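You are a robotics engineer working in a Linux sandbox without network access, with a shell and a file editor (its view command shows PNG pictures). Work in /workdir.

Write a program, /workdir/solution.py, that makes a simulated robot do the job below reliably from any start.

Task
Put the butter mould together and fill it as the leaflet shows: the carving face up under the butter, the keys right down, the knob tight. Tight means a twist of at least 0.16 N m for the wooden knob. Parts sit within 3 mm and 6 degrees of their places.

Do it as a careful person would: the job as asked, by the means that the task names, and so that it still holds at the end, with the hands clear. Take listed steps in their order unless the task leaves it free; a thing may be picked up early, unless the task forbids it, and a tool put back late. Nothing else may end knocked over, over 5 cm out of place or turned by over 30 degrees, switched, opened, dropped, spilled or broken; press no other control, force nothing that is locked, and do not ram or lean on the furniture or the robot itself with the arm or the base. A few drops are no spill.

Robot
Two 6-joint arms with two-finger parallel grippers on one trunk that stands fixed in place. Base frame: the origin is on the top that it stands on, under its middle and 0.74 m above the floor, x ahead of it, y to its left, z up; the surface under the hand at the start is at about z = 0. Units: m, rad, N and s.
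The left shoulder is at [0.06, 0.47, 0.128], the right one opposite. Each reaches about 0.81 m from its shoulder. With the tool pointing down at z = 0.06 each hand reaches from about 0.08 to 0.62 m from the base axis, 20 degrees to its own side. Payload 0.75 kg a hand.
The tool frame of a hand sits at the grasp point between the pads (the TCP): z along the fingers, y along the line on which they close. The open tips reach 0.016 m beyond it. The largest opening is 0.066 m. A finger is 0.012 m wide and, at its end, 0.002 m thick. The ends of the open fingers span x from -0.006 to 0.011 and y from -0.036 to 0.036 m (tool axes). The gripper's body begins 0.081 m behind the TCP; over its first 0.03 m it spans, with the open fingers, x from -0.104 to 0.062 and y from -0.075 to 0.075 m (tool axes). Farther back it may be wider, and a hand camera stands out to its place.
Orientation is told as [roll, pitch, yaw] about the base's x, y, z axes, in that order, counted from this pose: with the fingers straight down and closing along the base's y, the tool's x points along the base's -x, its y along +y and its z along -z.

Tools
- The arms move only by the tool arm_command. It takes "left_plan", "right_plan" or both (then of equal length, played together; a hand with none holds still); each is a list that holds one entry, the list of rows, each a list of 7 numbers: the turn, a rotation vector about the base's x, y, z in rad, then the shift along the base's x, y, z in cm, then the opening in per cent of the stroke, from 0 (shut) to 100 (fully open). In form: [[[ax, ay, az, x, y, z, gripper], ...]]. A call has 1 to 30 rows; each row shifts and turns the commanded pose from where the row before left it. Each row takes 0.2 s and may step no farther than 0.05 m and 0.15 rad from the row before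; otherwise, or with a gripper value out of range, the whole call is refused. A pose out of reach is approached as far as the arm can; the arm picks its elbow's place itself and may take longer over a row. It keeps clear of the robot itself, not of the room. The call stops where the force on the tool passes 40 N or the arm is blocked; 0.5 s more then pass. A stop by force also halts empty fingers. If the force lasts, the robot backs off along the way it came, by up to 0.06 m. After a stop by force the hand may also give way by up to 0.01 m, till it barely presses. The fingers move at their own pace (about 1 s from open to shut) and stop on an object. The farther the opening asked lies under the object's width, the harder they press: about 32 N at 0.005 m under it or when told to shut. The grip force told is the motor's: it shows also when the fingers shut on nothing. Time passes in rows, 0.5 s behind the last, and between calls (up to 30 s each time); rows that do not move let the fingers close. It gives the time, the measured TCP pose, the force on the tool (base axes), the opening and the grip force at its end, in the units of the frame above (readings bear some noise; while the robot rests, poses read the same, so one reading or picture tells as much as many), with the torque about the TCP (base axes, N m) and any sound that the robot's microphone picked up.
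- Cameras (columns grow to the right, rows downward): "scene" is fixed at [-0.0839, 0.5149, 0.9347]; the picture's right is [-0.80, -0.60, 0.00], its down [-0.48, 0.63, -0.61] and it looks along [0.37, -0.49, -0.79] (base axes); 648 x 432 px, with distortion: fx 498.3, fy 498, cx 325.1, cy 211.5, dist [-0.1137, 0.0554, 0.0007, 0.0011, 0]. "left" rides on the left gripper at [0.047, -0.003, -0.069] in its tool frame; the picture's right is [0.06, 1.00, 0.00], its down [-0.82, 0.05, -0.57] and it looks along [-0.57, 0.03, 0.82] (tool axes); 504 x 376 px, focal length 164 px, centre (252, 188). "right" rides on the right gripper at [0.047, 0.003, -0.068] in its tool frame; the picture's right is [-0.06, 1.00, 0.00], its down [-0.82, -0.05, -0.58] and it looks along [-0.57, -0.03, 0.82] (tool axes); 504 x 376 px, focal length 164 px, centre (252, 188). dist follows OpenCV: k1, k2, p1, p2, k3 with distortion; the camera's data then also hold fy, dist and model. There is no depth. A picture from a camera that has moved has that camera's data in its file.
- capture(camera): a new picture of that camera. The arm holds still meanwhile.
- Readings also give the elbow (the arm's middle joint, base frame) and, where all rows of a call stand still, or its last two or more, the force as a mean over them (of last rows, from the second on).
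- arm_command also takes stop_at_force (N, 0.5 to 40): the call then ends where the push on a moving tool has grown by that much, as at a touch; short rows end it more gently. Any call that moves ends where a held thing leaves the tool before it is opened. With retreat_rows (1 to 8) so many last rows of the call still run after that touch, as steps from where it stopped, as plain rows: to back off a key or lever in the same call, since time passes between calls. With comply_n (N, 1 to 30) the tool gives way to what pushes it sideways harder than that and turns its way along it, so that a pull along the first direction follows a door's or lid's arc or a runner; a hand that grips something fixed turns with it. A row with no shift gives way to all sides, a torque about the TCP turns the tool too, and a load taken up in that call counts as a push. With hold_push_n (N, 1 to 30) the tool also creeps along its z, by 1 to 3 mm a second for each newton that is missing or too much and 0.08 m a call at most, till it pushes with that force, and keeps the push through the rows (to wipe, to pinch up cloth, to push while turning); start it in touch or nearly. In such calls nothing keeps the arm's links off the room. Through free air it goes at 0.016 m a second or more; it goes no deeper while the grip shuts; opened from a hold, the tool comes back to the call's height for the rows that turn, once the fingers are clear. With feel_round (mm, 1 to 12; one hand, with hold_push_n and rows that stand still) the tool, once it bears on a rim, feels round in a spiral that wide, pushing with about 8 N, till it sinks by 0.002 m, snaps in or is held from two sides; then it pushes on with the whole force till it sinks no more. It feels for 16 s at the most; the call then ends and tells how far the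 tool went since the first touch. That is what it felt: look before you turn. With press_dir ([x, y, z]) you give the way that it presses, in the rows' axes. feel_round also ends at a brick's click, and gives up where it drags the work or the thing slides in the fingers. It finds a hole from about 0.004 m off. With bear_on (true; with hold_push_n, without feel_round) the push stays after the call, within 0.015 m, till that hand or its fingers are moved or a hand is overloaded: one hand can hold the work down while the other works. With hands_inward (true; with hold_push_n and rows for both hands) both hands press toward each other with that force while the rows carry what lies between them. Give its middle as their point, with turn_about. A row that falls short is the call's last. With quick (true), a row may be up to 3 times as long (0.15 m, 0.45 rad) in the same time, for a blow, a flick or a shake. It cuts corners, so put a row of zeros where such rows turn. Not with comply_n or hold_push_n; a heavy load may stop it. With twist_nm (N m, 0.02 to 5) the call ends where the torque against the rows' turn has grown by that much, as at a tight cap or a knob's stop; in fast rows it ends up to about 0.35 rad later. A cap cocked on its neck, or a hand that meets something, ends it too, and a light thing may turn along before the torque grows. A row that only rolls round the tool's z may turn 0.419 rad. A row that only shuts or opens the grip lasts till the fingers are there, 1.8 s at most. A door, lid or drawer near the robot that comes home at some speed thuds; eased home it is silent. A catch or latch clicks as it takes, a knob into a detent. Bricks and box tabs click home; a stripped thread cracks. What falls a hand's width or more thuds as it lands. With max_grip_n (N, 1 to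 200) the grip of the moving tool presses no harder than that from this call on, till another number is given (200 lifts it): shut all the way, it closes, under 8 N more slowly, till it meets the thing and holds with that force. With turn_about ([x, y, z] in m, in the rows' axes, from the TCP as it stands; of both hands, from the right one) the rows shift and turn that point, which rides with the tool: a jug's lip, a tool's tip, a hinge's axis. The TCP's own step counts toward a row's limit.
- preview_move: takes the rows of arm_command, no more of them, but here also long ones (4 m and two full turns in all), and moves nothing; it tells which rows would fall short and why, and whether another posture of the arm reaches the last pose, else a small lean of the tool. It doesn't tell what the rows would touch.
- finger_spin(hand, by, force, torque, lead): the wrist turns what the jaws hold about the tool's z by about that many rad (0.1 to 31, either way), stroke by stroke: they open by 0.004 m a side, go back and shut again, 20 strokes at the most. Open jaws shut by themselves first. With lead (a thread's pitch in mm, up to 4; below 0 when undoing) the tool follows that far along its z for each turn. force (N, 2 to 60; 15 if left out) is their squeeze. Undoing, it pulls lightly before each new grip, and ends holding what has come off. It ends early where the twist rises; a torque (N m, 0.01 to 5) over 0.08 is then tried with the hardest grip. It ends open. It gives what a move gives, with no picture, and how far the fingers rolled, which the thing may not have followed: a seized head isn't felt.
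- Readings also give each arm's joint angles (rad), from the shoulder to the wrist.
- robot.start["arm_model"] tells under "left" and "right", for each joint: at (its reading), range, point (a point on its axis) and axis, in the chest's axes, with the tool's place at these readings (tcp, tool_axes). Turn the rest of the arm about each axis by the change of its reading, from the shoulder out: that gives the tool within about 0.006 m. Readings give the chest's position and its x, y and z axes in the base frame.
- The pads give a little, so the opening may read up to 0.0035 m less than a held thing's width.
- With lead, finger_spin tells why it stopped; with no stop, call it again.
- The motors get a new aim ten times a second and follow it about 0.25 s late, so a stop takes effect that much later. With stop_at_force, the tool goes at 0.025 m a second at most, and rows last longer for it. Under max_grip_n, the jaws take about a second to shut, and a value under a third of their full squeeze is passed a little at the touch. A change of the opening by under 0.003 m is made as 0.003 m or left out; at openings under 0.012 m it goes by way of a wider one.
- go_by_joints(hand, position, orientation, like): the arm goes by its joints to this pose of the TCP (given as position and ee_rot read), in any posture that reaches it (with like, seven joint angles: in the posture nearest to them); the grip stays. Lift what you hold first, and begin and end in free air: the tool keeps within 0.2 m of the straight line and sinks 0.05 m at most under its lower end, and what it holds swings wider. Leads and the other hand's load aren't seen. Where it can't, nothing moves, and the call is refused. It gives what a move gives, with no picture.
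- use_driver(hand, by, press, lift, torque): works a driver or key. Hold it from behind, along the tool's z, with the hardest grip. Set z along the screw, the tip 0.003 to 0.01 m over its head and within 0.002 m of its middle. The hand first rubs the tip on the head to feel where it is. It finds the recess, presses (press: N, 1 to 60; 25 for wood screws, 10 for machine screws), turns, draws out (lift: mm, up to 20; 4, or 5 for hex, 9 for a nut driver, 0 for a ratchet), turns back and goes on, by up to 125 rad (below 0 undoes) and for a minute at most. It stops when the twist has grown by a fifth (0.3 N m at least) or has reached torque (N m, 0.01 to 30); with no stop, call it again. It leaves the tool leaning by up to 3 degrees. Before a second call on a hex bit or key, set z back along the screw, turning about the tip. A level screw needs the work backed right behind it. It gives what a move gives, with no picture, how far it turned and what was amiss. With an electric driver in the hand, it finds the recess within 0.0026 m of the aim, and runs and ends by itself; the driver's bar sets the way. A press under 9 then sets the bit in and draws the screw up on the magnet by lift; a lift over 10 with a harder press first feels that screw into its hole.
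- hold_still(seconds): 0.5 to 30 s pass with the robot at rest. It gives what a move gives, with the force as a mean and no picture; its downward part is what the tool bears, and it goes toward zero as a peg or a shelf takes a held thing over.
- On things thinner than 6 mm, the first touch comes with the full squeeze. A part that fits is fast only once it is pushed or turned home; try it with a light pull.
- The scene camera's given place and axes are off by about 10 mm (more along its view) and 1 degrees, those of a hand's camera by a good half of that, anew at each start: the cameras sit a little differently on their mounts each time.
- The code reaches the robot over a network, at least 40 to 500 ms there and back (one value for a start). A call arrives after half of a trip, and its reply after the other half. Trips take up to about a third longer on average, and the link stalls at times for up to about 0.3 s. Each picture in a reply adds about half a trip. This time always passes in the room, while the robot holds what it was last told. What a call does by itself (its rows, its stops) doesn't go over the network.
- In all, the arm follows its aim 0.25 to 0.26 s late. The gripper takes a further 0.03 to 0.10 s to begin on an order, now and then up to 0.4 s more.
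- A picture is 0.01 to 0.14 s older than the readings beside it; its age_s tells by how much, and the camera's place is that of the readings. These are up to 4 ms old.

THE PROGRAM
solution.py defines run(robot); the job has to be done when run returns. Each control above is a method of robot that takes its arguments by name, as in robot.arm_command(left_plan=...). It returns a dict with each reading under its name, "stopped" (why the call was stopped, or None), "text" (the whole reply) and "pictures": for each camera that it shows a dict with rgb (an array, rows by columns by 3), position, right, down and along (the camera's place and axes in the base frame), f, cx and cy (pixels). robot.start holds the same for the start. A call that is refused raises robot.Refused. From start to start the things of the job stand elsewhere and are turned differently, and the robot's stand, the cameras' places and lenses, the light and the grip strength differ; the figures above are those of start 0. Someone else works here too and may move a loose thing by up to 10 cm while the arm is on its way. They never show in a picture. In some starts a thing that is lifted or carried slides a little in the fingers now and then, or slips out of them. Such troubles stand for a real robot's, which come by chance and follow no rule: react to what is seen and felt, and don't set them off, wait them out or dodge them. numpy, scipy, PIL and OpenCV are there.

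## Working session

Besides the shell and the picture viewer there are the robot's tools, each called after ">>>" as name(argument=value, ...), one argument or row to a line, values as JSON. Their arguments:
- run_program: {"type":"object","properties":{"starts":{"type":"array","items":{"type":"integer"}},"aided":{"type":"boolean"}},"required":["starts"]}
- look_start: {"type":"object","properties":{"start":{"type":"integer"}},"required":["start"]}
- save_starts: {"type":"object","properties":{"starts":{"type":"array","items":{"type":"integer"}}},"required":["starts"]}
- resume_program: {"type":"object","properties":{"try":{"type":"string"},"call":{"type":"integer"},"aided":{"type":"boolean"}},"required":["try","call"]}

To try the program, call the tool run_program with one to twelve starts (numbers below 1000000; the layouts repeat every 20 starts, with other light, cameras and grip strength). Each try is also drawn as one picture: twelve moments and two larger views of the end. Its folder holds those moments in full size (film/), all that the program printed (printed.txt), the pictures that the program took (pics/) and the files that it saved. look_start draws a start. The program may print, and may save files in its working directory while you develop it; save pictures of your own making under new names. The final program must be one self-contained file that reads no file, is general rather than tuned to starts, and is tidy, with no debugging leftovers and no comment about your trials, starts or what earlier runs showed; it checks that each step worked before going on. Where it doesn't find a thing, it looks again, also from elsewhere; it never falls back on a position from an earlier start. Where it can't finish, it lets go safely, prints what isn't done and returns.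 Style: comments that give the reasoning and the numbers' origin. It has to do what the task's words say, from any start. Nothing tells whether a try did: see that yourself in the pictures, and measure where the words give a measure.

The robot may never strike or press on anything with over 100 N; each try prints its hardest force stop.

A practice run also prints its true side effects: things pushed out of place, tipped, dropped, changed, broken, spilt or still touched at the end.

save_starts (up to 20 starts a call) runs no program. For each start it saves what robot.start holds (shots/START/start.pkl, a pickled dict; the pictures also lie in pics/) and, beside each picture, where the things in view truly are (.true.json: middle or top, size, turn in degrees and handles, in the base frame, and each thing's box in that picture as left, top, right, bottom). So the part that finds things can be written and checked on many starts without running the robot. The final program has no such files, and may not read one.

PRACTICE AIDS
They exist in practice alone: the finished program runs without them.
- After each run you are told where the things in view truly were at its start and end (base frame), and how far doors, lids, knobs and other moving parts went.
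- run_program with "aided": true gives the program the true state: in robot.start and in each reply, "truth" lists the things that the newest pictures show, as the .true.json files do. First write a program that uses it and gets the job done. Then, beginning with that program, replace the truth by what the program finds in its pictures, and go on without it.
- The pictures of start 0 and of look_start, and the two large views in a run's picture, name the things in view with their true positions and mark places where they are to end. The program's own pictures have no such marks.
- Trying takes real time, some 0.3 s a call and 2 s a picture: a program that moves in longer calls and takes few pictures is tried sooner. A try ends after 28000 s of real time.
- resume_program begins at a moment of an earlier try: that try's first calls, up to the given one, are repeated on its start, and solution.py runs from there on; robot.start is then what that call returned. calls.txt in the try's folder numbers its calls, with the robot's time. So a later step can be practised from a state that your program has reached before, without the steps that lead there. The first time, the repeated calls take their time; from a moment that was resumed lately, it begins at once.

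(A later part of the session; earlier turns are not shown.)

```bash
cd /workdir; cat dev/g_vision.py dev/g_hand.py
```

```text
# ---------------------------------------------------------------- fitting shapes to pictures

class View(Placed):
    """A hand camera's picture; T is the camera's pose (right, down, along), which fits refine."""

    def __init__(self, picture):
        self.f, self.centre = picture["f"], np.array([picture["cx"], picture["cy"]]) - 0.5
        axes = np.array([picture["right"], picture["down"], picture["along"]]).T
        self.T = self.told = pose(picture["position"], Rotation.from_matrix(axes).as_matrix())
        self.load(np.asarray(picture["rgb"]))

    def load(self, rgb):
        self.rgb, self.size = rgb, np.array(rgb.shape[1::-1])
        self.blind = np.zeros(rgb.shape[:2], bool)  # where the fingers are
        # Wood on wood differs more in hue than in brightness, so the hue counts extra.
        mix = np.array([[1 / 3, 1 / 3, 1 / 3], [0.9, -0.9, 0], [0.45, 0.45, -0.9]], np.float32)
        colour = cv2.GaussianBlur(rgb.astype(np.float32) @ mix.T, (0, 0), 0.7)
        self.gx = cv2.Scharr(colour, cv2.CV_32F, 1, 0) / 32
        self.gy = cv2.Scharr(colour, cv2.CV_32F, 0, 1) / 32

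    def project(self, points):
        local = (points - self.T[:3, 3]) @ self.T[:3, :3]
        depth = np.maximum(local[..., 2:], 1e-4)
        return self.f * local[..., :2] / depth + self.centre, local[..., 2]

    def rays(self, uv):
        return np.c_[(uv - self.centre) / self.f, np.ones(len(uv))] @ self.T[:3, :3].T

    def shows(self, uv, depth):
        inside = (uv > 3) & (uv < self.size - 4)
        inside = inside[..., 0] & inside[..., 1] & (depth > 0.015)
        pixel = np.where(inside[..., None], uv + 0.5, 0).astype(int)
        return inside & ~self.blind[pixel[..., 1], pixel[..., 0]]

    def covered(self, bodies):
        """Which pixels look at one of these bodies, which are close to the camera."""
        v, u = np.mgrid[1:self.size[1]:3, 1:self.size[0]:3]
        eye, rays = self.T[:3, 3], self.rays(np.c_[u.ravel(), v.ravel()])
        hidden = np.any([body.hides(eye, eye + 0.3 * rays) for body in bodies], axis=0)
        hidden = cv2.resize(hidden.reshape(u.shape).astype(np.float32), tuple(self.size)) > 0.3
        return cv2.dilate(hidden.astype(np.uint8), np.ones((3, 3))) > 0

    def contrast(self, uv):
        """A function that tells, for the normals (nx, ny) of edges at these pixels, how clearly they show.

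        That is the colour's slope across the edge, less a part of its slope along it.
        """
        where = uv.astype(np.float32)
        gx, gy = (cv2.remap(g, where, None, cv2.INTER_LINEAR) for g in (self.gx, self.gy))
        xx, xy, yy = (np.einsum("...c,...c", a, b) for a, b in ((gx, gx), (gx, gy), (gy, gy)))
        return lambda nx, ny: np.sqrt(np.maximum((xx - yy) * (nx * nx - ny * ny) + 4 * xy * nx * ny, 0)
                                      / (nx * nx + ny * ny + 1e-12))


class Edges:
    """The edge points of a body that a view shows, about `spacing` pixels apart."""

    def __init__(self, view, body, others=(), spacing=2.5):
        self.view, self.body = view, body
        s, T, eye = body.shape, body.T, view.T[:3, 3]
        to_eye = apply(inv(T), eye) - s.points
        front1, front2 = (s.n1 * to_eye).sum(1) > 0, (s.n2 * to_eye).sum(1) > 0
        index = np.flatnonzero((front1 != front2) | (front1 & s.crease))
        uv, depth = view.project(apply(T, s.points[index]))
        step = view.project(apply(T, s.points[index] + s.steps[index]))[0] - uv
        shown = view.shows(uv, depth)
        length = np.cumsum(np.linalg.norm(step, axis=1) * shown)
        keep = np.flatnonzero(shown & (np.diff(np.floor(length / spacing), prepend=0) > 0))
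        for other in (body, *others):
            if len(keep):
                keep = keep[~other.hides(eye, apply(T, s.points[index[keep]]))]
        self.index, self.uv = index[keep], uv[keep]
        self.local = s.points[self.index]
        self.normal = unit(step[keep] @ np.array([[0.0, 1], [-1, 0]]))
        self.outline = (front1 != front2)[self.index]

    def __len__(self):
        return len(self.index)

    def search(self, reach):
        """Notes up to four places across each edge point where the picture has an edge."""
        offsets = np.arange(-reach - 1, reach + 1.1, 0.5)
        uv = self.uv[:, None] + offsets[:, None] * self.normal[:, None]
        c = self.view.contrast(uv)(self.normal[:, :1], self.normal[:, 1:])
        before, peak, after = c[:, :-2], c[:, 1:-1], c[:, 2:]
        is_peak = (peak > before) & (peak >= after) & self.view.shows(uv[:, 1:-1], np.ones(peak.shape))
        place = offsets[1:-1] + 0.25 * (after - before) / np.maximum(2 * peak - before - after, 1e-6)
        # Grain and noise give slopes of 1 to 2 grey levels a pixel, true edges 4 and more.
        weight = is_peak * peak ** 2 / (peak ** 2 + 4.0 ** 2) * (1 + peak / 20)
        best = np.argsort(-weight, axis=1)[:, :4]
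        self.found, self.weight = (np.take_along_axis(a, best, 1) for a in (place, weight))

    def misses(self, sigma):
        """For each point: how far (px) the picture's edge lies off, and how surely it is that edge."""
        world = apply(self.body.T, self.local)
        uv, depth = self.view.project(world)
        off = self.found - ((uv - self.uv) * self.normal).sum(1)[:, None]
        share = self.weight * np.exp(-0.5 * (off / sigma) ** 2)
        total = share.sum(1) + 1e-9
        # How the point moves along its normal as it is shifted in the base frame.
        lean = -((uv - self.view.centre) * self.normal).sum(1)
        slope = np.c_[self.view.f * self.normal, lean] / depth[:, None] @ self.view.T[:3, :3].T
        return (share * off).sum(1) / total, total / (total + 0.2), slope, world


def evidence(views, bodies, hiding=()):
    """The bodies' edge points in view, and for each how surely the picture has an edge within about a pixel."""
    points, sure = [np.zeros((0, 3))], [np.zeros(0)]
    for view in views:
        for body in bodies:
            edges = Edges(view, body, [o for o in (*bodies, *hiding) if o is not body])
            if len(edges):
                edges.search(2)
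                points.append(apply(body.T, edges.local))
                sure.append(edges.misses(0.8)[1])
    return np.vstack(points), np.concatenate(sure)


def matches(views, bodies, hiding=()):
    return evidence(views, bodies, hiding)[1]


def support(views, bodies, hiding=(), few=10):
    """The share of edge points that match. A few prove nothing, so as many misses are added."""
    sure = matches(views, bodies, hiding)
    return float(sure.sum() / (len(sure) + few))


def fit(views, bodies, free, reach=6, hiding=(), guess=None):
    """Moves the free views and bodies till the bodies' edges lie on those of the pictures.

    free maps each to the covariance of its present pose. reach is how far off (px) the edges may
    lie. guess may map some to another pose to set out from. Returns the new covariances.
    """
    slot = {item: slice(6 * i, 6 * i + 6) for i, item in enumerate(free)}
    start = {item: copy.copy(item) for item in free}
    prior = block_diag(*map(np.linalg.inv, free.values()))
    for item, T in (guess or {}).items():
        item.T = T
    for reach in np.geomspace(max(reach, 2), 2, int(np.log2(max(reach, 2)) + 0.5)):
        seen = [Edges(v, b, [o for o in (*bodies, *hiding) if o is not b], max(2.5, reach / 2))
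                for v in views for b in bodies if v in free or b in free or b.carrier in free]
        seen = [e for e in seen if len(e)]
        for e in seen:
            e.search(reach)
        for sigma in np.geomspace(reach / 2, max(0.5, reach / 5), 4).repeat(2):
            H = prior.copy()
            g = prior @ np.concatenate([gap(start[item].T, item.T) for item in free])
            for e in seen:
                off, sure, slope, world = e.misses(sigma)
                J = np.zeros((len(e), len(prior)))
                for item, sign in ((e.body, 1), (e.body.carrier, 1), (e.view, -1)):
                    if item in slot:
                        J[:, slot[item]] = sign * np.c_[slope, np.cross(world - item.T[:3, 3], slope)]
                # Neighbouring points share their errors, so each counts as twice as noisy.
                weighted = J.T * (sure / (2 * sigma) ** 2)
                H += weighted @ J
                g += weighted @ off
            step = np.linalg.solve(H, g)
            for item in free:
                item.T = nudged(item.T, step[slot[item]])
    covariance = np.linalg.inv(H)
    return {item: covariance[slot[item], slot[item]] for item in free}


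def best_fit(item, doubt, views, bodies, reach, hiding=(), guesses=(), judge=support):
    """Fits one view or body from its present pose and from each guess. Returns its score and covariance."""
    start, tries = item.T, []
    for T in (start, *guesses):
        item.T = start
        after = fit(views, bodies, {item: doubt}, reach, hiding, {item: T})[item]
        tries.append((judge(views, bodies, hiding), item.T, after))
    score, item.T, after = max(tries, key=lambda t: t[0])
    return score, after


def scatter(T, doubt, count):
    """Poses round T that are as widely spread as this covariance says."""
    return [nudged(T, step) for step in np.random.default_rng(0).multivariate_normal(np.zeros(6), doubt, count)]


def likely_poses(shape, views, centre, radius, rest, yaws, count, known=()):
    """The best poses of a shape within radius of centre, by how its level rims match edges.

    They differ from the pose rest by a level shift and a yaw. The pictures are laid onto the level of
    each rim, where only things of that height line up in all. The places of known bodies are left out.
    """
    cell, turns = 2 * MM, 12
    points, steps = apply(rest, shape.points), shape.steps @ rest[:3, :3].T
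    is_rim = (np.abs(shape.n1 @ rest[2, :3]) > 0.6) != (np.abs(shape.n2 @ rest[2, :3]) > 0.6)
    is_mark = (shape.n1 == shape.n2).all(1)
    rim = np.flatnonzero((is_rim | is_mark) & (np.abs(steps[:, 2]) < 1e-6))
    rim = rim[::max(1, len(rim) // 150)]
    margin = int(np.linalg.norm(points[:, :2], axis=1).max() / cell) + 2
    inner = int(radius / cell)
    axis = np.arange(-inner - margin, inner + margin + 1) * cell
    evidence = {}
    for level in np.unique(points[rim, 2].round(4)):
        ground = np.dstack(np.broadcast_arrays(centre[0] + axis[:, None], centre[1] + axis, level))
        total, weight = np.full((turns, *ground.shape[:2]), 0.1, np.float32), 1.0
        for view in views:
            uv, depth = view.project(ground)
            shown = cv2.erode(view.shows(uv, depth).astype(np.uint8), np.ones((5, 5)))
            along_x, along_y = ((view.project(ground + d * MM)[0] - uv).astype(np.float32) for d in (X, Y))
            weight, contrast = weight + shown, view.contrast(uv)
            for k, angle in enumerate(np.arange(turns) * np.pi / turns):
                way = float(np.cos(angle)) * along_x + float(np.sin(angle)) * along_y
                c = contrast(way[..., 1], -way[..., 0])
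                total[k] += cv2.dilate(c ** 2 / (c ** 2 + 6.0 ** 2), np.ones((3, 3))) * shown
        # Clutter has edges of all directions, so those that stand out from the others count most.
        evidence[level] = ((total - 0.5 * total.mean(0)) / weight).astype(np.float32)
    scores = np.zeros((len(yaws), 2 * inner + 1, 2 * inner + 1), np.float32)
    for score, yaw in zip(scores, yaws):
        for point, step in zip(apply(pose(yaw=yaw), points[rim]), steps[rim]):
            k = round((np.arctan2(step[1], step[0]) + yaw) * turns / np.pi) % turns
            i, j = margin + np.round(point[:2] / cell).astype(int)
            score += evidence[point[2].round(4)][k, i:i + len(score), j:j + len(score)]
    places = ground[margin:-margin, margin:-margin] * [1, 1, 0]
    for body in known:
        depth = body.depth(places.reshape(-1, 3) + Z * (points[:, 2].min() + 16 * MM))
        scores[:, depth.reshape(scores.shape[1:]) > -5 * MM] = -np.inf
    poses = []
    for _ in range(count):
        k, i, j = np.unravel_index(scores.argmax(), scores.shape)
        poses.append(pose(places[i, j], yaw=yaws[k]) @ rest)
        scores[:, max(i - 5, 0):i + 6, max(j - 5, 0):j + 6] = -np.inf
    return poses


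# ---------------------------------------------------------------- the arms

class Trouble(Exception):
    """A step has not worked."""


class Hand:
    """An arm with its gripper and camera. Its methods take true poses, not those that the robot tells.

    The told ones are off by several mm and degrees. Offsets of the six joints, of the arm's base and
    of the camera on its mount explain that to about 0.3 mm; they are learnt from every picture.
    """
    JOINT_DOUBT = np.diag(np.r_[np.array([2, 1, 1, 3, 2.5, 1.5]) * DEG, np.array([12, 12, 5]) * MM] ** 2)

    def __init__(self, robot, side):
        self.robot, self.side = robot, side
        self.sign = 1 if side == "left" else -1
        self.chain = Chain(robot.start, side)
        self.opening, self.parked = STROKE, False
        self.load, self.span = None, 0.0  # what it holds, and the width at which it took that
        self._read(robot.start)
        self.aim = self.q
        # The camera's told pose in the tool's frame, and what each picture gave for it.
        self.lens = inv(self.chain.forward(self.q)[0]) @ View(robot.start["pictures"][side]).told
        self.lenses = [self.lens]
        self.forget()

    def forget(self):
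        self.errors = np.zeros(15)  # joints, base, mount
        self.doubt = block_diag(self.JOINT_DOUBT, spread(7, 0.8))
        self.leftover = np.zeros(6)  # what the newest picture showed beyond the errors

    # ------------------------------------------------------------ where the hand is

    def _read(self, reply):
        told = pose(reply[self.side + "_position"],
                    Rotation.from_euler("xyz", reply[self.side + "_ee_rot"]).as_matrix() @ DOWN)
        # The joints' own readings are rounded more coarsely than the pose.
        self.q = self._joints(told, np.array(reply[self.side + "_joint angles"])[Chain.USED])
        self.width = reply[self.side + "_grip_width"]
        self.twist = -float(told[:3, 2] @ reply[self.side + "_wrist_torque"])  # against a clockwise turn

    def _joints(self, told, near):
        q = self.chain.inverse(told, near)
        return near if q is None else q

    def tool(self, q):
        return shifted(self.chain.forward(q + self.errors[:6])[0], self.errors[6:9])

    @property
    def T(self):
        return nudged(self.tool(self.q), self.leftover)

    @property
    def mount(self):
        """The camera's true pose in the tool's frame."""
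        return nudged(self.lens, self.errors[9:])

    @property
    def grasp(self):
        """The tool's pose in its load's frame."""
        return inv(self.load.local)

    def solve(self, T, near=None):
        """The joint readings at which the tool is at T, or None if the arm cannot work there."""
        target = shifted(nudged(T, -self.leftover), -self.errors[6:9])
        if near is None:
            out = target[:3, 3] - 0.2 * target[:3, 2] - self.chain.point[1]
            heading = np.arctan2(out[1], out[0])
            near = np.array([heading * self.chain.axis[0, 2], 0.2, 1.3, 0, 1.5, 0])
            twist = (inv(self.chain.forward(near)[0]) @ target)[:2, 0]
            near[5] = np.arctan2(twist[1], twist[0]) * np.sign(self.chain.axis[5] @ self.chain.tool[:3, 2])
        q = self.chain.inverse(target, near + self.errors[:6])
        if q is None:
            return None
        q = wrap(q - self.errors[:6])
        inside = np.all((q > self.chain.range[:, 0] + 0.03) & (q < self.chain.range[:, 1] - 0.03))
        # With the elbow or the wrist almost straight, small steps need large turns of the joints.
        return q if inside and q[2] > 0.1 and q[4] > 0.1 else None

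    def reach(self, T, near=None):
        q = self.solve(T, near)
        if q is None:
            raise Trouble(f"the {self.side} arm cannot reach {T[:3, 3].round(2)}")
        return q

    # ------------------------------------------------------------ moving

    def _call(self, control, **arguments):
        try:
            return getattr(self.robot, control)(**arguments)
        except self.robot.Refused as refusal:
            raise Trouble(f"the robot refused a call: {refusal}") from refusal

    def _send(self, rows, **options):
        rows = [[*map(float, row), float(100 * self.opening / STROKE)] for row in rows]
        for i in range(0, len(rows), 30):
            reply = self._call("arm_command", **{self.side + "_plan": [rows[i:i + 30]]}, **options)
            self._read(reply)
            if reply["stopped"]:
                self.aim = self.q
                raise Trouble(f"the {self.side} arm was {reply['stopped']}")
        if self.load and self.width < self.span - 4 * MM:
            raise Trouble(f"the {self.load.name} has slipped out")

    def _lead(self, q, way):
        """How far the joints' aims must be ahead for them to get to q, moving that way (-1 to 1).

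        Weight makes them sag and friction holds them back, the shoulder the more the farther the arm
        reaches out. The numbers (mrad) come from driving each joint to and fro in eight postures.
        """
        reach = -self.chain.forward(q)[1][2, 1]
        sag = np.array([2, -48 * reach, -4.5, 0.5, -3, 2])
        play = np.array([2, 5 + 27 * reach, 6.5, 3, 5, 2])
        return (sag + play * way) * 1e-3

    def _steer(self, aims, rest):
        """Gives the joints one aim after another. The rows of rest let the soft arm catch up."""
        rows = []
        for aim in aims:
            step = gap(self.chain.forward(aim)[0], self.chain.forward(self.aim)[0])
            parts = int(max(norm(step[:3]) / 0.048, norm(step[3:]) / 0.145)) + 1
            rows += [np.r_[step[3:], 100 * step[:3]] / parts] * parts
            self.aim = aim
        self.parked = False
        self._send(rows + [np.zeros(6)] * rest)

    def _follow(self, path, rest=3):
        aims, behind = [], self.q
        for q in path:
            way = np.clip((q - behind) / 0.004, -1, 1)
            behind = q - 0.004 * way
            aims.append(q + self._lead(q, way))
        self._steer(aims, rest)

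    def relax(self):
        """Takes the push off, slowly, so that the arm does not spring on when it lets go."""
        self._steer(np.linspace(self.aim, self.q + self._lead(self.q, 0), 6)[1:], 0)

    def sync(self):
        """Gives the arm an aim outright, in free air: rows only add to its aim, which it never tells."""
        aim = self.q + self._lead(self.q, 0)
        T = self.chain.forward(aim)[0]
        turn = Rotation.from_matrix(T[:3, :3] @ DOWN).as_euler("xyz")
        self._read(self._call("go_by_joints", hand=self.side, position=T[:3, 3].tolist(),
                              orientation=turn.tolist(), like=np.insert(aim, 2, 0).tolist()))
        self.aim = aim

    def _raised(self, q, height):
        """q with the shoulder lifted till gripper and load are that high; this never leaves the reach."""
        low = [*self.fingers(np.eye(4), self.opening, FINGERTIPS), Body(PALM, np.eye(4))]
        low += [Body(self.load.shape, self.load.local)] if self.load else []
        q, points = q.copy(), np.vstack([body.corners for body in low])
        for _ in range(3):
            q[1] += max(height - apply(self.tool(q), points)[:, 2].min(), 0) / self.chain.forward(q)[1][2, 1]
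        return q

    def travel(self, T, height, sink=True):
        """Rises to height, swings over joint by joint and sinks to T; the way up from both must be clear."""
        goal = self.reach(T)
        stops = [self.q, self._raised(self.q, height), self._raised(goal, height), goal][:3 + sink]
        path = []
        for leg, (a, b) in enumerate(zip(stops, stops[1:])):
            count = int(max(norm(gap(self.tool(a), self.tool(b))[:3]) / 0.025, np.abs(b - a).max() / 0.11)) + 2
            for share in (1 - np.cos(np.pi * np.arange(1, count + 1) / count)) / 2:
                if norm(b - a) > 1e-3:
                    q = a + share * (b - a)
                    path.append(self._raised(q, height) if leg == 1 else q)
        self._follow(path)

    def move(self, *poses, pace=0.008):
        """Goes straight from pose to pose, by about pace in each row; it ends within 1 to 2 mm."""
        path, here = [self.q], self.T
        for T in poses:
            step = gap(T, here)
            count = int(max(norm(step[:3]) / pace, norm(step[3:]) * 0.1 / pace)) + 1
            for i in range(count):
                path.append(self.reach(nudged(here, step * (i + 1) / count), path[-1]))
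            here = T
        self._follow(path[1:], rest=2)

    def grip(self, opening, **options):
        self.opening = min(opening, STROKE)
        self._send([np.zeros(6)] * 2, **options)

    def take(self, body, force):
        self.grip(0, max_grip_n=force)
        body.ride(self)
        body.local[1, 3] = 0  # the fingers have centred it
        self.load, self.span = body, self.width

    def hand_off(self, carrier=None):
        """Counts the load as resting on the carrier, or else on the table, and returns it."""
        body, self.load = self.load, None
        body.ride(carrier)
        return body

    # ------------------------------------------------------------ seeing

    @staticmethod
    def fingers(T, width, shapes=FINGERS):
        return [Body(shape, T @ pose(Y * s * width / 2)) for s, shape in zip((-1, 1), shapes)]

    def capture(self):
        view = View(self._call("capture", camera=self.side)["pictures"][self.side])
        self.lenses.append(inv(self.chain.forward(self.q)[0]) @ view.told)
        self.lens = nudged(self.lens, np.median([gap(T, self.lens) for T in self.lenses], axis=0))
        # The arm creeps on after a move, so the picture's own pose is the newer reading.
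        view.q = self.q = self._joints(view.told @ inv(self.lens), self.q)
        view.T, view.width = self.T @ self.mount, self.width
        self.mask(view)
        return view

    def mask(self, view, load=None):
        """Marks where the fingers and this load of theirs hide the room."""
        tool = view.T @ inv(self.mount)
        held = [Body(load.shape, tool @ load.local)] if load else []
        view.blind = view.covered(self.fingers(tool, view.width) + held)
        view.blind[318:] = True  # the fingers' carriage

    def find_mount(self, views):
        """Finds how the camera sits, from where it sees the open fingers."""
        # The room changes from picture to picture, so the brightest of each pixel leaves only them dark.
        grey = np.sort([v.rgb.mean(2) for v in views], axis=0)[-2].clip(0, 110)
        view = copy.copy(views[0])
        view.load(np.dstack([grey] * 3))
        view.T, doubt = self.lens, self.doubt[9:, 9:]
        tips = self.fingers(np.eye(4), view.width, FINGERTIPS)
        doubt = best_fit(view, doubt, [view], tips, 24, guesses=scatter(view.T, doubt, 7))[1]
        self.errors[9:], self.doubt[9:, 9:] = gap(view.T, self.lens), doubt + spread(0.4, 0.15)

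    def expect(self, view):
        """Puts the view where the errors say it is. Returns how it depends on them, and its covariance."""
        tool, J = self.chain.forward(view.q + self.errors[:6])
        view.T = shifted(tool, self.errors[6:9]) @ self.mount
        J[:3] += np.cross(J[3:].T, tool[:3, :3] @ self.mount[:3, 3]).T
        H = np.c_[J, np.eye(6, 3), np.kron(np.eye(2), tool[:3, :3])]
        return H, H @ self.doubt @ H.T + spread(0.5, 0.15)

    def learn(self, view, doubt):
        """Corrects the errors by the view's fitted pose, which has this covariance (a Kalman step)."""
        seen, mount = view.T, self.mount
        H, expected = self.expect(view)
        gain = self.doubt @ H.T @ np.linalg.inv(expected)
        self.errors = self.errors + gain @ gap(seen, view.T)
        self.doubt = self.doubt - gain @ (expected - doubt) @ gain.T
        # The errors drift with posture and load, so old pictures must slowly lose their say.
        self.doubt[:9, :9] += self.JOINT_DOUBT * 0.015 ** 2
        if self.load:  # it stays where the camera has seen it
            self.load.local = self.mount @ inv(mount) @ self.load.local
        view.T = seen
        self.trust(view)

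    def trust(self, view):
        """Takes the view's fitted pose as the truth for the moves that follow."""
        self.leftover = gap(view.T @ inv(self.mount), self.tool(view.q))
```

```bash
cd /workdir; cat dev/g_bench.py
```

```text
# ---------------------------------------------------------------- where everything is

STANDING = spread([4, 4, 0.01], [0.01, 0.01, 3])  # a thing that stands flat at a known height
LYING = spread([5, 5, 3], [1.5, 1.5, 5])  # a loose thing, which may also rest on a tray's edge
# How far the parts of the mould may be from their seats.
SEATED = spread([0.5, 0.5, 0.2], [1, 0.7, 1])
PLAY = {BUTTER: spread([1.5, 1.5, 0.5], [0.5, 0.5, 2]), PRESSER: spread([0.6, 0.6, 0.5], [0.5, 0.5, 1]),
        KNOB: spread([1, 1, 2], [0.3, 0.3, 0.01])}
MATCH = 0.5  # right fits have a support of 0.6 to 0.9, wrong ones under 0.4
TRAY_TOP, PLINTH_TOP = 10 * MM, 22 * MM
# From these places a hand sees the plinth (the first two) and all of its own tray: how far ahead of
# the plinth and to the hand's own side of it, how high, and the tool's yaw and lean toward the middle.
OUTLOOKS = [(-0.02, 0.09, 0.21, 0, 20), (0, 0.10, 0.19, -90, 10), (0.025, 0.28, 0.19, -90, 0),
            (-0.065, 0.25, 0.20, 0, 0), (0.055, 0.23, 0.19, 0, 5), (0, 0.19, 0.19, 90, 10),
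            (0.065, 0.42, 0.19, 0, 0), (0.025, 0.46, 0.19, -90, 0), (-0.065, 0.44, 0.20, 0, 0)]
MIDDLE = np.array([0.33, 0, 0])  # of the space that both arms reach


def place(x, y, z, yaw=0.0):
    """A pose in the plinth's frame: mm from the middle of its top."""
    return pose(np.array([x, y, z]) * MM + PLINTH_TOP * Z, yaw=yaw)


def accord(views, bodies, hiding):
    """Like support, but where little is to be seen, nothing speaks against the bodies."""
    sure = matches(views, bodies, hiding)
    return float((sure.sum() + 0.7 * 20) / (len(sure) + 20))


class Bench:
    """The things on the table, and the hands whose cameras keep track of them."""

    def __init__(self, robot):
        self.left, self.right = self.hands = Hand(robot, "left"), Hand(robot, "right")
        self.hand = self.left  # the one at work
        self.bodies, self.lost = [], []  # the things whose places are known, and the others
        self.surveys, self.mapped = 0, False

    def add(self, shape, T, name):
        self.bodies.append(Body(shape, T, name))
        return self.bodies[-1]

    def lose(self, body):
        body.ride(None)
        body.seat = None
        self.bodies.remove(body)
        self.lost.append(body)

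    def others(self, *bodies):
        return [b for b in self.bodies if b not in bodies]

    def seated(self, *shapes):
        return [b for b in self.bodies if b.seat is not None and (b.shape in shapes or not shapes)]

    def on_plinth(self, body):
        return inv(self.plinth.T) @ body.T

    # ------------------------------------------------------------ getting about

    @property
    def ceiling(self):
        """How high things swing over the table: 25 mm above all that stands there."""
        tops = [b.corners[:, 2].max() for b in self.bodies if b.carrier not in self.hands]
        return max(tops + [0.085]) + 0.025

    def park(self, hand):
        if not hand.parked:
            self.hand = hand
            hand.travel(pose([0.26, hand.sign * 0.47, 0.22], DOWN), self.ceiling)
            hand.parked = True

    def use(self, hand):
        """One arm works at a time, while the other waits out of its way."""
        self.park(self.right if hand is self.left else self.left)
        self.hand = hand

    def overlook(self, hand, point, distance, yaw=0.0):
        """Points the open hand down at the point, leaning no more than its reach needs. Tells if it can."""
        axis = np.cross(unit((point - hand.chain.point[0]) * [1, 1, 0]), Z)
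        for lean in range(0, 50, 5):
            R = rot(axis * lean * DEG) @ rot(Z * yaw) @ DOWN
            T = pose(point - distance * R[:, 2], R)
            q = hand.solve(T)
            if q is not None and q[2] > 0.7 and self.room(hand, T, STROKE, [self.leaflet, TRUNK]) > 0.01:
                self.use(hand)
                hand.opening = STROKE
                hand.travel(T, self.ceiling, sink=False)
                return True
        return False

    @staticmethod
    def room(hand, T, opening, bodies):
        """How far the gripper at T stays from the table and these bodies."""
        gripper = [*hand.fingers(T, opening), Body(PALM, T)]
        return min(min(a.corners[:, 2].min(), *[clearance(a, b) for b in bodies]) for a in gripper)

    def glance(self, hand, centre, outlook):
        ahead, aside, height, yaw, lean = outlook
        R = rot(X * -hand.sign * lean * DEG) @ rot(Z * hand.sign * yaw * DEG) @ DOWN
        self.use(hand)
        hand.opening = STROKE
        hand.travel(pose([centre[0] + ahead, centre[1] + hand.sign * aside, height], R), self.ceiling)
        return hand.capture()

    # ------------------------------------------------------------ mapping the table

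    def register(self, hand, view, unsure=(), start=None):
        """Finds the view's true pose from the things that it shows, and lets the hand learn from it."""
        known = self.others(*unsure, hand.load)
        expected = hand.expect(view)[1]
        told, sigma = view.T, np.sqrt(np.diag(expected))
        reach = min(3 + 2.5 * view.f * (sigma[3:].max() + sigma[:3].max() / 0.2), 24)
        if start is None:
            guesses = scatter(told, expected, 5 * (reach > 12))
            view.score, doubt = best_fit(view, expected, [view], known, reach, unsure, guesses)
        else:
            doubt = fit([view], known, {view: expected}, 4, unsure, {view: start})[view]
            view.score = support([view], known, unsure)
        if view.score < MATCH:
            view.T = told
            return False
        hand.learn(view, doubt)
        return True

    def find(self, shape, views, centre, radius, yaws, rests, doubt=LYING):
        """The best match for a shape that runs into no known thing: its support and its pose."""
        best = 0.0, pose(centre)
        for rest in rests:
            for T in likely_poses(shape, views, centre, radius, rest, yaws, 3, self.bodies):
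                body = Body(shape, T)
                fit(views, [body], {body: doubt}, 5, self.bodies)
                if all(clearance(body, other) > -4 * MM for other in self.bodies):
                    best = max(best, (support(views, [body], self.bodies), body.T), key=lambda t: t[0])
            if best[0] > 0.7:
                break
        return best

    def locate(self, body, views, centre, radius):
        """Takes a lost part back among the known things if these views show it."""
        views = [v for v in views if v.score >= MATCH]
        if views:
            yaws = [0.0] if body.shape is KNOB else np.arange(-90, 90, 4) * DEG
            rests = [pose(z * Z) for z in (TRAY_TOP, 0, PLINTH_TOP)]
            body.score, T = self.find(body.shape, views, centre, radius, yaws, rests)
            if body.score >= MATCH:
                body.T = T
                self.lost.remove(body)
                self.bodies.append(body)
        return body in self.bodies

    def spot_plinth(self, hand, view):
        """First fixes, made while the camera may lean 6 degrees more than told; the best comes first.

        Each has its support, the plinth's pose, the view, and the view's pose in the plinth's frame.
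        """
        expected = hand.expect(view)[1]
        told, fixes, yaws = view.T, [], np.arange(-15, 16, 3) * DEG
        for roll, pitch in np.ndindex(3, 3):
            view.T = leaning = nudged(told, np.array([0, 0, 0, roll - 1, pitch - 1, 0]) * 4 * DEG)
            body = Body(PLINTH, likely_poses(PLINTH, [view], MIDDLE, 0.2, pose(), yaws, 1)[0])
            view.T = told
            fit([view], [body], {view: expected, body: STANDING * 10 ** 2}, 12, guess={view: leaning})
            seen_from = inv(body.T) @ view.T
            if all(norm(gap(seen_from, other[3])[:3]) > 3 * MM for other in fixes):
                fixes.append((support([view], [body], few=60), body.T, view, seen_from))
        return sorted(fixes, key=lambda fix: -fix[0])

    def calibrate(self, hand, views, fixes):
        """Lets the hand learn from the fix that suits all views best: one may take a tray for the plinth."""
        before, tries = (hand.errors, hand.doubt), []
        for _, _, first, seen_from in fixes:
            hand.errors, hand.doubt = before[0], before[1].copy()
            self.register(hand, first, start=self.plinth.T @ seen_from)
            for view in views:
                self.register(hand, view)
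            tries.append((support(views, self.bodies), hand.errors, hand.doubt))
        hand.errors, hand.doubt = max(tries, key=lambda t: t[0])[1:]

    def survey(self):
        """Finds the plinth roughly, then has each hand look over its half of the table."""
        self.bodies, self.lost = [], []
        aside = [0, 0.03, -0.03][self.surveys % 3] * (X + Y)  # a new survey looks from elsewhere
        self.surveys += 1
        for hand in self.hands:
            hand.forget()
            hand.sync()
            self.park(hand)
        for first, outlook in itertools.product(self.hands, OUTLOOKS[:3]):
            score, T = self.spot_plinth(first, self.glance(first, MIDDLE + aside, outlook))[0][:2]
            if score > 0.57:
                break
        else:
            raise Trouble("the plinth was not found")
        self.map_table({hand: [self.glance(hand, T[:3, 3] + aside / 2, outlook) for outlook in OUTLOOKS]
                        for hand in sorted(self.hands, key=lambda h: h is not first)})

    def map_table(self, views):
        fixes = {}
        for hand in self.hands:
            hand.find_mount(views[hand])
            for view in views[hand]:
                hand.mask(view)
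            fixes[hand] = [fix for view in views[hand][:3] for fix in self.spot_plinth(hand, view)[:2]]
        first_doubt = {hand: hand.doubt.copy() for hand in self.hands}
        best = max(fixes[self.left] + fixes[self.right], key=lambda fix: fix[0])
        self.plinth = self.add(PLINTH, best[1], "plinth")
        for hand in self.hands:
            self.calibrate(hand, views[hand][:5], fixes[hand])
        trays = {}
        for hand, shape in zip(self.hands, (MOULD_TRAY, BUTTER_TRAY)):
            good = [v for v in views[hand][:5] if self.register(hand, v)]
            yaws = yaw_of(self.plinth.T) + np.arange(-10, 11) * DEG
            score, T = self.find(shape, good, apply(self.plinth.T, hand.sign * 0.3 * Y), 0.1, yaws, [pose()], STANDING)
            if score < 0.4:
                raise Trouble(f"the {hand.side} tray was not found")
            trays[hand] = self.add(shape, T, "tray")
        for hand, shape, spots in ((self.left, SIDE_BOARD, RAILS), (self.right, KEY, HOLDERS)):
            for spot in spots:
                self.add(shape, trays[hand].T @ pose(np.r_[spot, 10] * MM), NAMES[shape])
        self.adjust(views)
        for hand, shapes in zip(self.hands, ((END_BOARD, END_BOARD, BLOCK), (BUTTER, PRESSER, KNOB))):
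            for shape in shapes:
                self.lost.append(Body(shape, trays[hand].T, NAMES[shape]))
                self.locate(self.lost[-1], views[hand], trays[hand].T[:3, 3], 0.26)
            # The same pictures serve again, so what they have taught must not count twice.
            hand.doubt = first_doubt[hand]
        good = self.adjust(views)
        if len(good) < len(OUTLOOKS) * 1.5:
            raise Trouble("the pictures of the table do not agree")
        for body in self.bodies:
            body.score = support(good, [body], self.others(body))
        self.leaflet = Body(LEAFLET, self.plinth.T @ pose(0.2 * X), "leaflet")
        fit(good, [self.leaflet], {self.leaflet: spread([10, 20, 0.01], [0.01, 0.01, 2])}, 16, self.bodies)
        self.mapped = True

    def adjust(self, views):
        """Fits all views and things together, and returns the views that match."""
        good = [view for hand in self.hands for view in views[hand] if self.register(hand, view)]
        free = {**{v: spread(1, 0.3) for v in good}, **{b: STANDING for b in self.others(self.plinth)}}
        fit(good, self.bodies, free, 4)
        return good

    def search(self, body):
        """Looks for a lost part: round the place where it last was, then all over the table."""
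        last = body.T[:3, 3] * [1, 1, 0]
        hands = sorted((h for h in self.hands if not h.load), key=lambda h: norm(last - h.chain.point[0]))
        views = [self.look(hands[0]) for yaw in (0, -90, 90) if self.overlook(hands[0], last, 0.18, yaw * DEG)]
        if self.locate(body, views, last, 0.13):
            return
        for hand in hands:
            views = [self.glance(hand, self.plinth.T[:3, 3], outlook) for outlook in OUTLOOKS]
            for view in views:
                self.register(hand, view)
            if self.locate(body, views, apply(self.plinth.T, hand.sign * 0.27 * Y), 0.3):
                return
        raise Trouble(f"the {body.name} was not found")

    # ------------------------------------------------------------ keeping track

    def look(self, hand, unsure=()):
        """Takes a picture and updates the poses of the hand and its load; the unsure bodies may have moved."""
        view = hand.capture()
        hand.mask(view, hand.load)
        self.register(hand, view, unsure)
        hand.trust(view)
        if hand.load:
            self.check_hold(hand, view)
            hand.mask(view, hand.load)
        return view

    def check_hold(self, hand, view):
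        """Finds how the load lies in the fingers: it may slide down, and a touch makes it pivot."""
        load, mould = hand.load, self.seated()
        held, tips = load.T, apply(hand.T, TIP)
        axes, pivot = held[:3, :3], tips - held[:3, 3]
        hand.mask(view)
        behind, sure = evidence([view], [self.plinth, *mould], self.others(load, self.plinth, *mould))

        def judge(*scene):
            """The load cannot hide an edge of the mould that the picture shows, nor lie beside the fingers."""
            own, hidden = matches(*scene), sure[load.hides(view.T[:3, 3], behind)]
            return (own.sum() - hidden.sum()) / (len(own) + 10) - (load.depth(tips[None])[0] < -2 * MM)

        def attempt(shift, turn, slides=(), pivots=()):
            guesses = [shifted(held, -z * MM * Z) for z in slides]
            guesses += [pose(tips, rot(axes[:, 0] * a * DEG)) @ pose(-tips) @ held for a in pivots]
            load.T = held
            return best_fit(load, spread(shift, turn, axes, pivot), [view], [load], 6, mould, guesses, judge)[0], load.T

        before = judge([view], [load], mould)
        if load.grounded:
            score, T = attempt([0.4, 0.7, 0.01], [0.01, 0.01, 0.7])
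        else:
            score, T = attempt([0.4, 0.15, 2], [2, 0.5, 0.5], (4, 8), (-8, -4, 4, 8))
            if score < load.score - 0.12:
                score, T = max((score, T), attempt([0.5, 2, 4], [5, 1, 1], (-4, 12, 16), range(-36, 37, 8)),
                               key=lambda t: t[0])
        # What the picture does not show would wander if every fit were taken.
        load.score, load.T = (score, T) if score > before + 0.02 else (before, held)

    def check_loose(self, hand, body, doubt):
        """Looks at a part that lies loose, and gives it up for lost if it is not as it was."""
        view, others = self.look(hand, [body]), self.others(body)
        usual, body.score = body.score, best_fit(body, doubt, [view], [body], 6, others)[0]
        if body.score < min(0.65 * usual, 0.55):
            self.lose(body)
            raise Trouble(f"the {body.name} is not where it was")

    def watch(self, hand):
        """A look at the mould. Its parts have some play, and a push may have slid all of it."""
        parts = self.seated()
        view = self.look(hand)
        mould = [self.plinth, *(b for b in parts if b.shape in (END_BOARD, SIDE_BOARD))]
        rest = self.others(*mould, hand.load)
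        before, score = self.plinth.T, accord([view], mould, rest)
        if score < MATCH:
            doubt = STANDING * 2 ** 2
            if best_fit(self.plinth, doubt, [view], mould, 8, rest, scatter(before, doubt, 12))[0] < score + 0.1:
                self.plinth.T = before
        last = {b: b.T for b in parts}
        for body in parts:
            body.local = body.seat
        free = {view: spread(0.7, 0.2), self.plinth: spread([1, 1, 0.01], [0.01, 0.01, 0.3]),
                **{b: PLAY.get(b.shape, SEATED) for b in parts}}
        fit([view], self.others(hand.load), free, 4, guess=last)
        hand.trust(view)
        self.plinth.score = accord([view], mould, rest)
        if self.plinth.score < 0.35:
            raise Trouble("the mould is not as it was")
        return view

    def inspect(self, hand):
        """Looks at the mould from above, with its length across the picture."""
        if not self.overlook(hand, (self.plinth.T @ place(-5, 0, 80))[:3, 3], 0.06):
            raise Trouble("the mould is out of reach")
        return self.watch(hand)

    def confirm(self, views, body):
        """Checks that a part is in its seat: if it looks doubtful, whether another pose suits better."""
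        others, home = self.others(body), self.plinth.T @ body.seat
        body.score = accord(views, [body], others)
        if body.score > 0.65:
            return
        probe, mould = Body(body.shape, body.T), [b for b in self.seated() if b is not body]
        overlap = {b: min(clearance(body, b), 0) - 2 * MM for b in others}

        def tally(*_):
            """Counts for the whole mould, since the part hides some of it. A third of all points match by chance."""
            if any(clearance(probe, b) < overlap[b] for b in others):
                return -np.inf
            return (matches(views, [probe, *mould], self.others(body, *mould)) - 0.5).sum()

        seated, count = tally(), len(matches(views, [body], others))
        doubt = spread([4, 4, 6], [12, 4, 4], home[:3, :3], home[:3, :3] @ body.shape.centre)
        guesses = [shifted(T, 8 * MM * Z) for T in scatter(home, doubt, 16)]
        gain = best_fit(probe, doubt, views, [probe], 6, others, guesses, tally)[0] - seated
        off = gap(probe.T @ pose(body.shape.centre), home @ pose(body.shape.centre))
        if gain > 0.1 * count + 6 and (norm(off[:3]) > 3 * MM or norm(off[3:]) > 6 * DEG):
            body.T, body.seat, body.score = probe.T, None, support(views, [probe], others)
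            raise Trouble(f"the {body.name} is not in its seat")
        if body.score < 0.4:
            self.lose(body)
            raise Trouble(f"the {body.name} is not to be seen in the mould")
```

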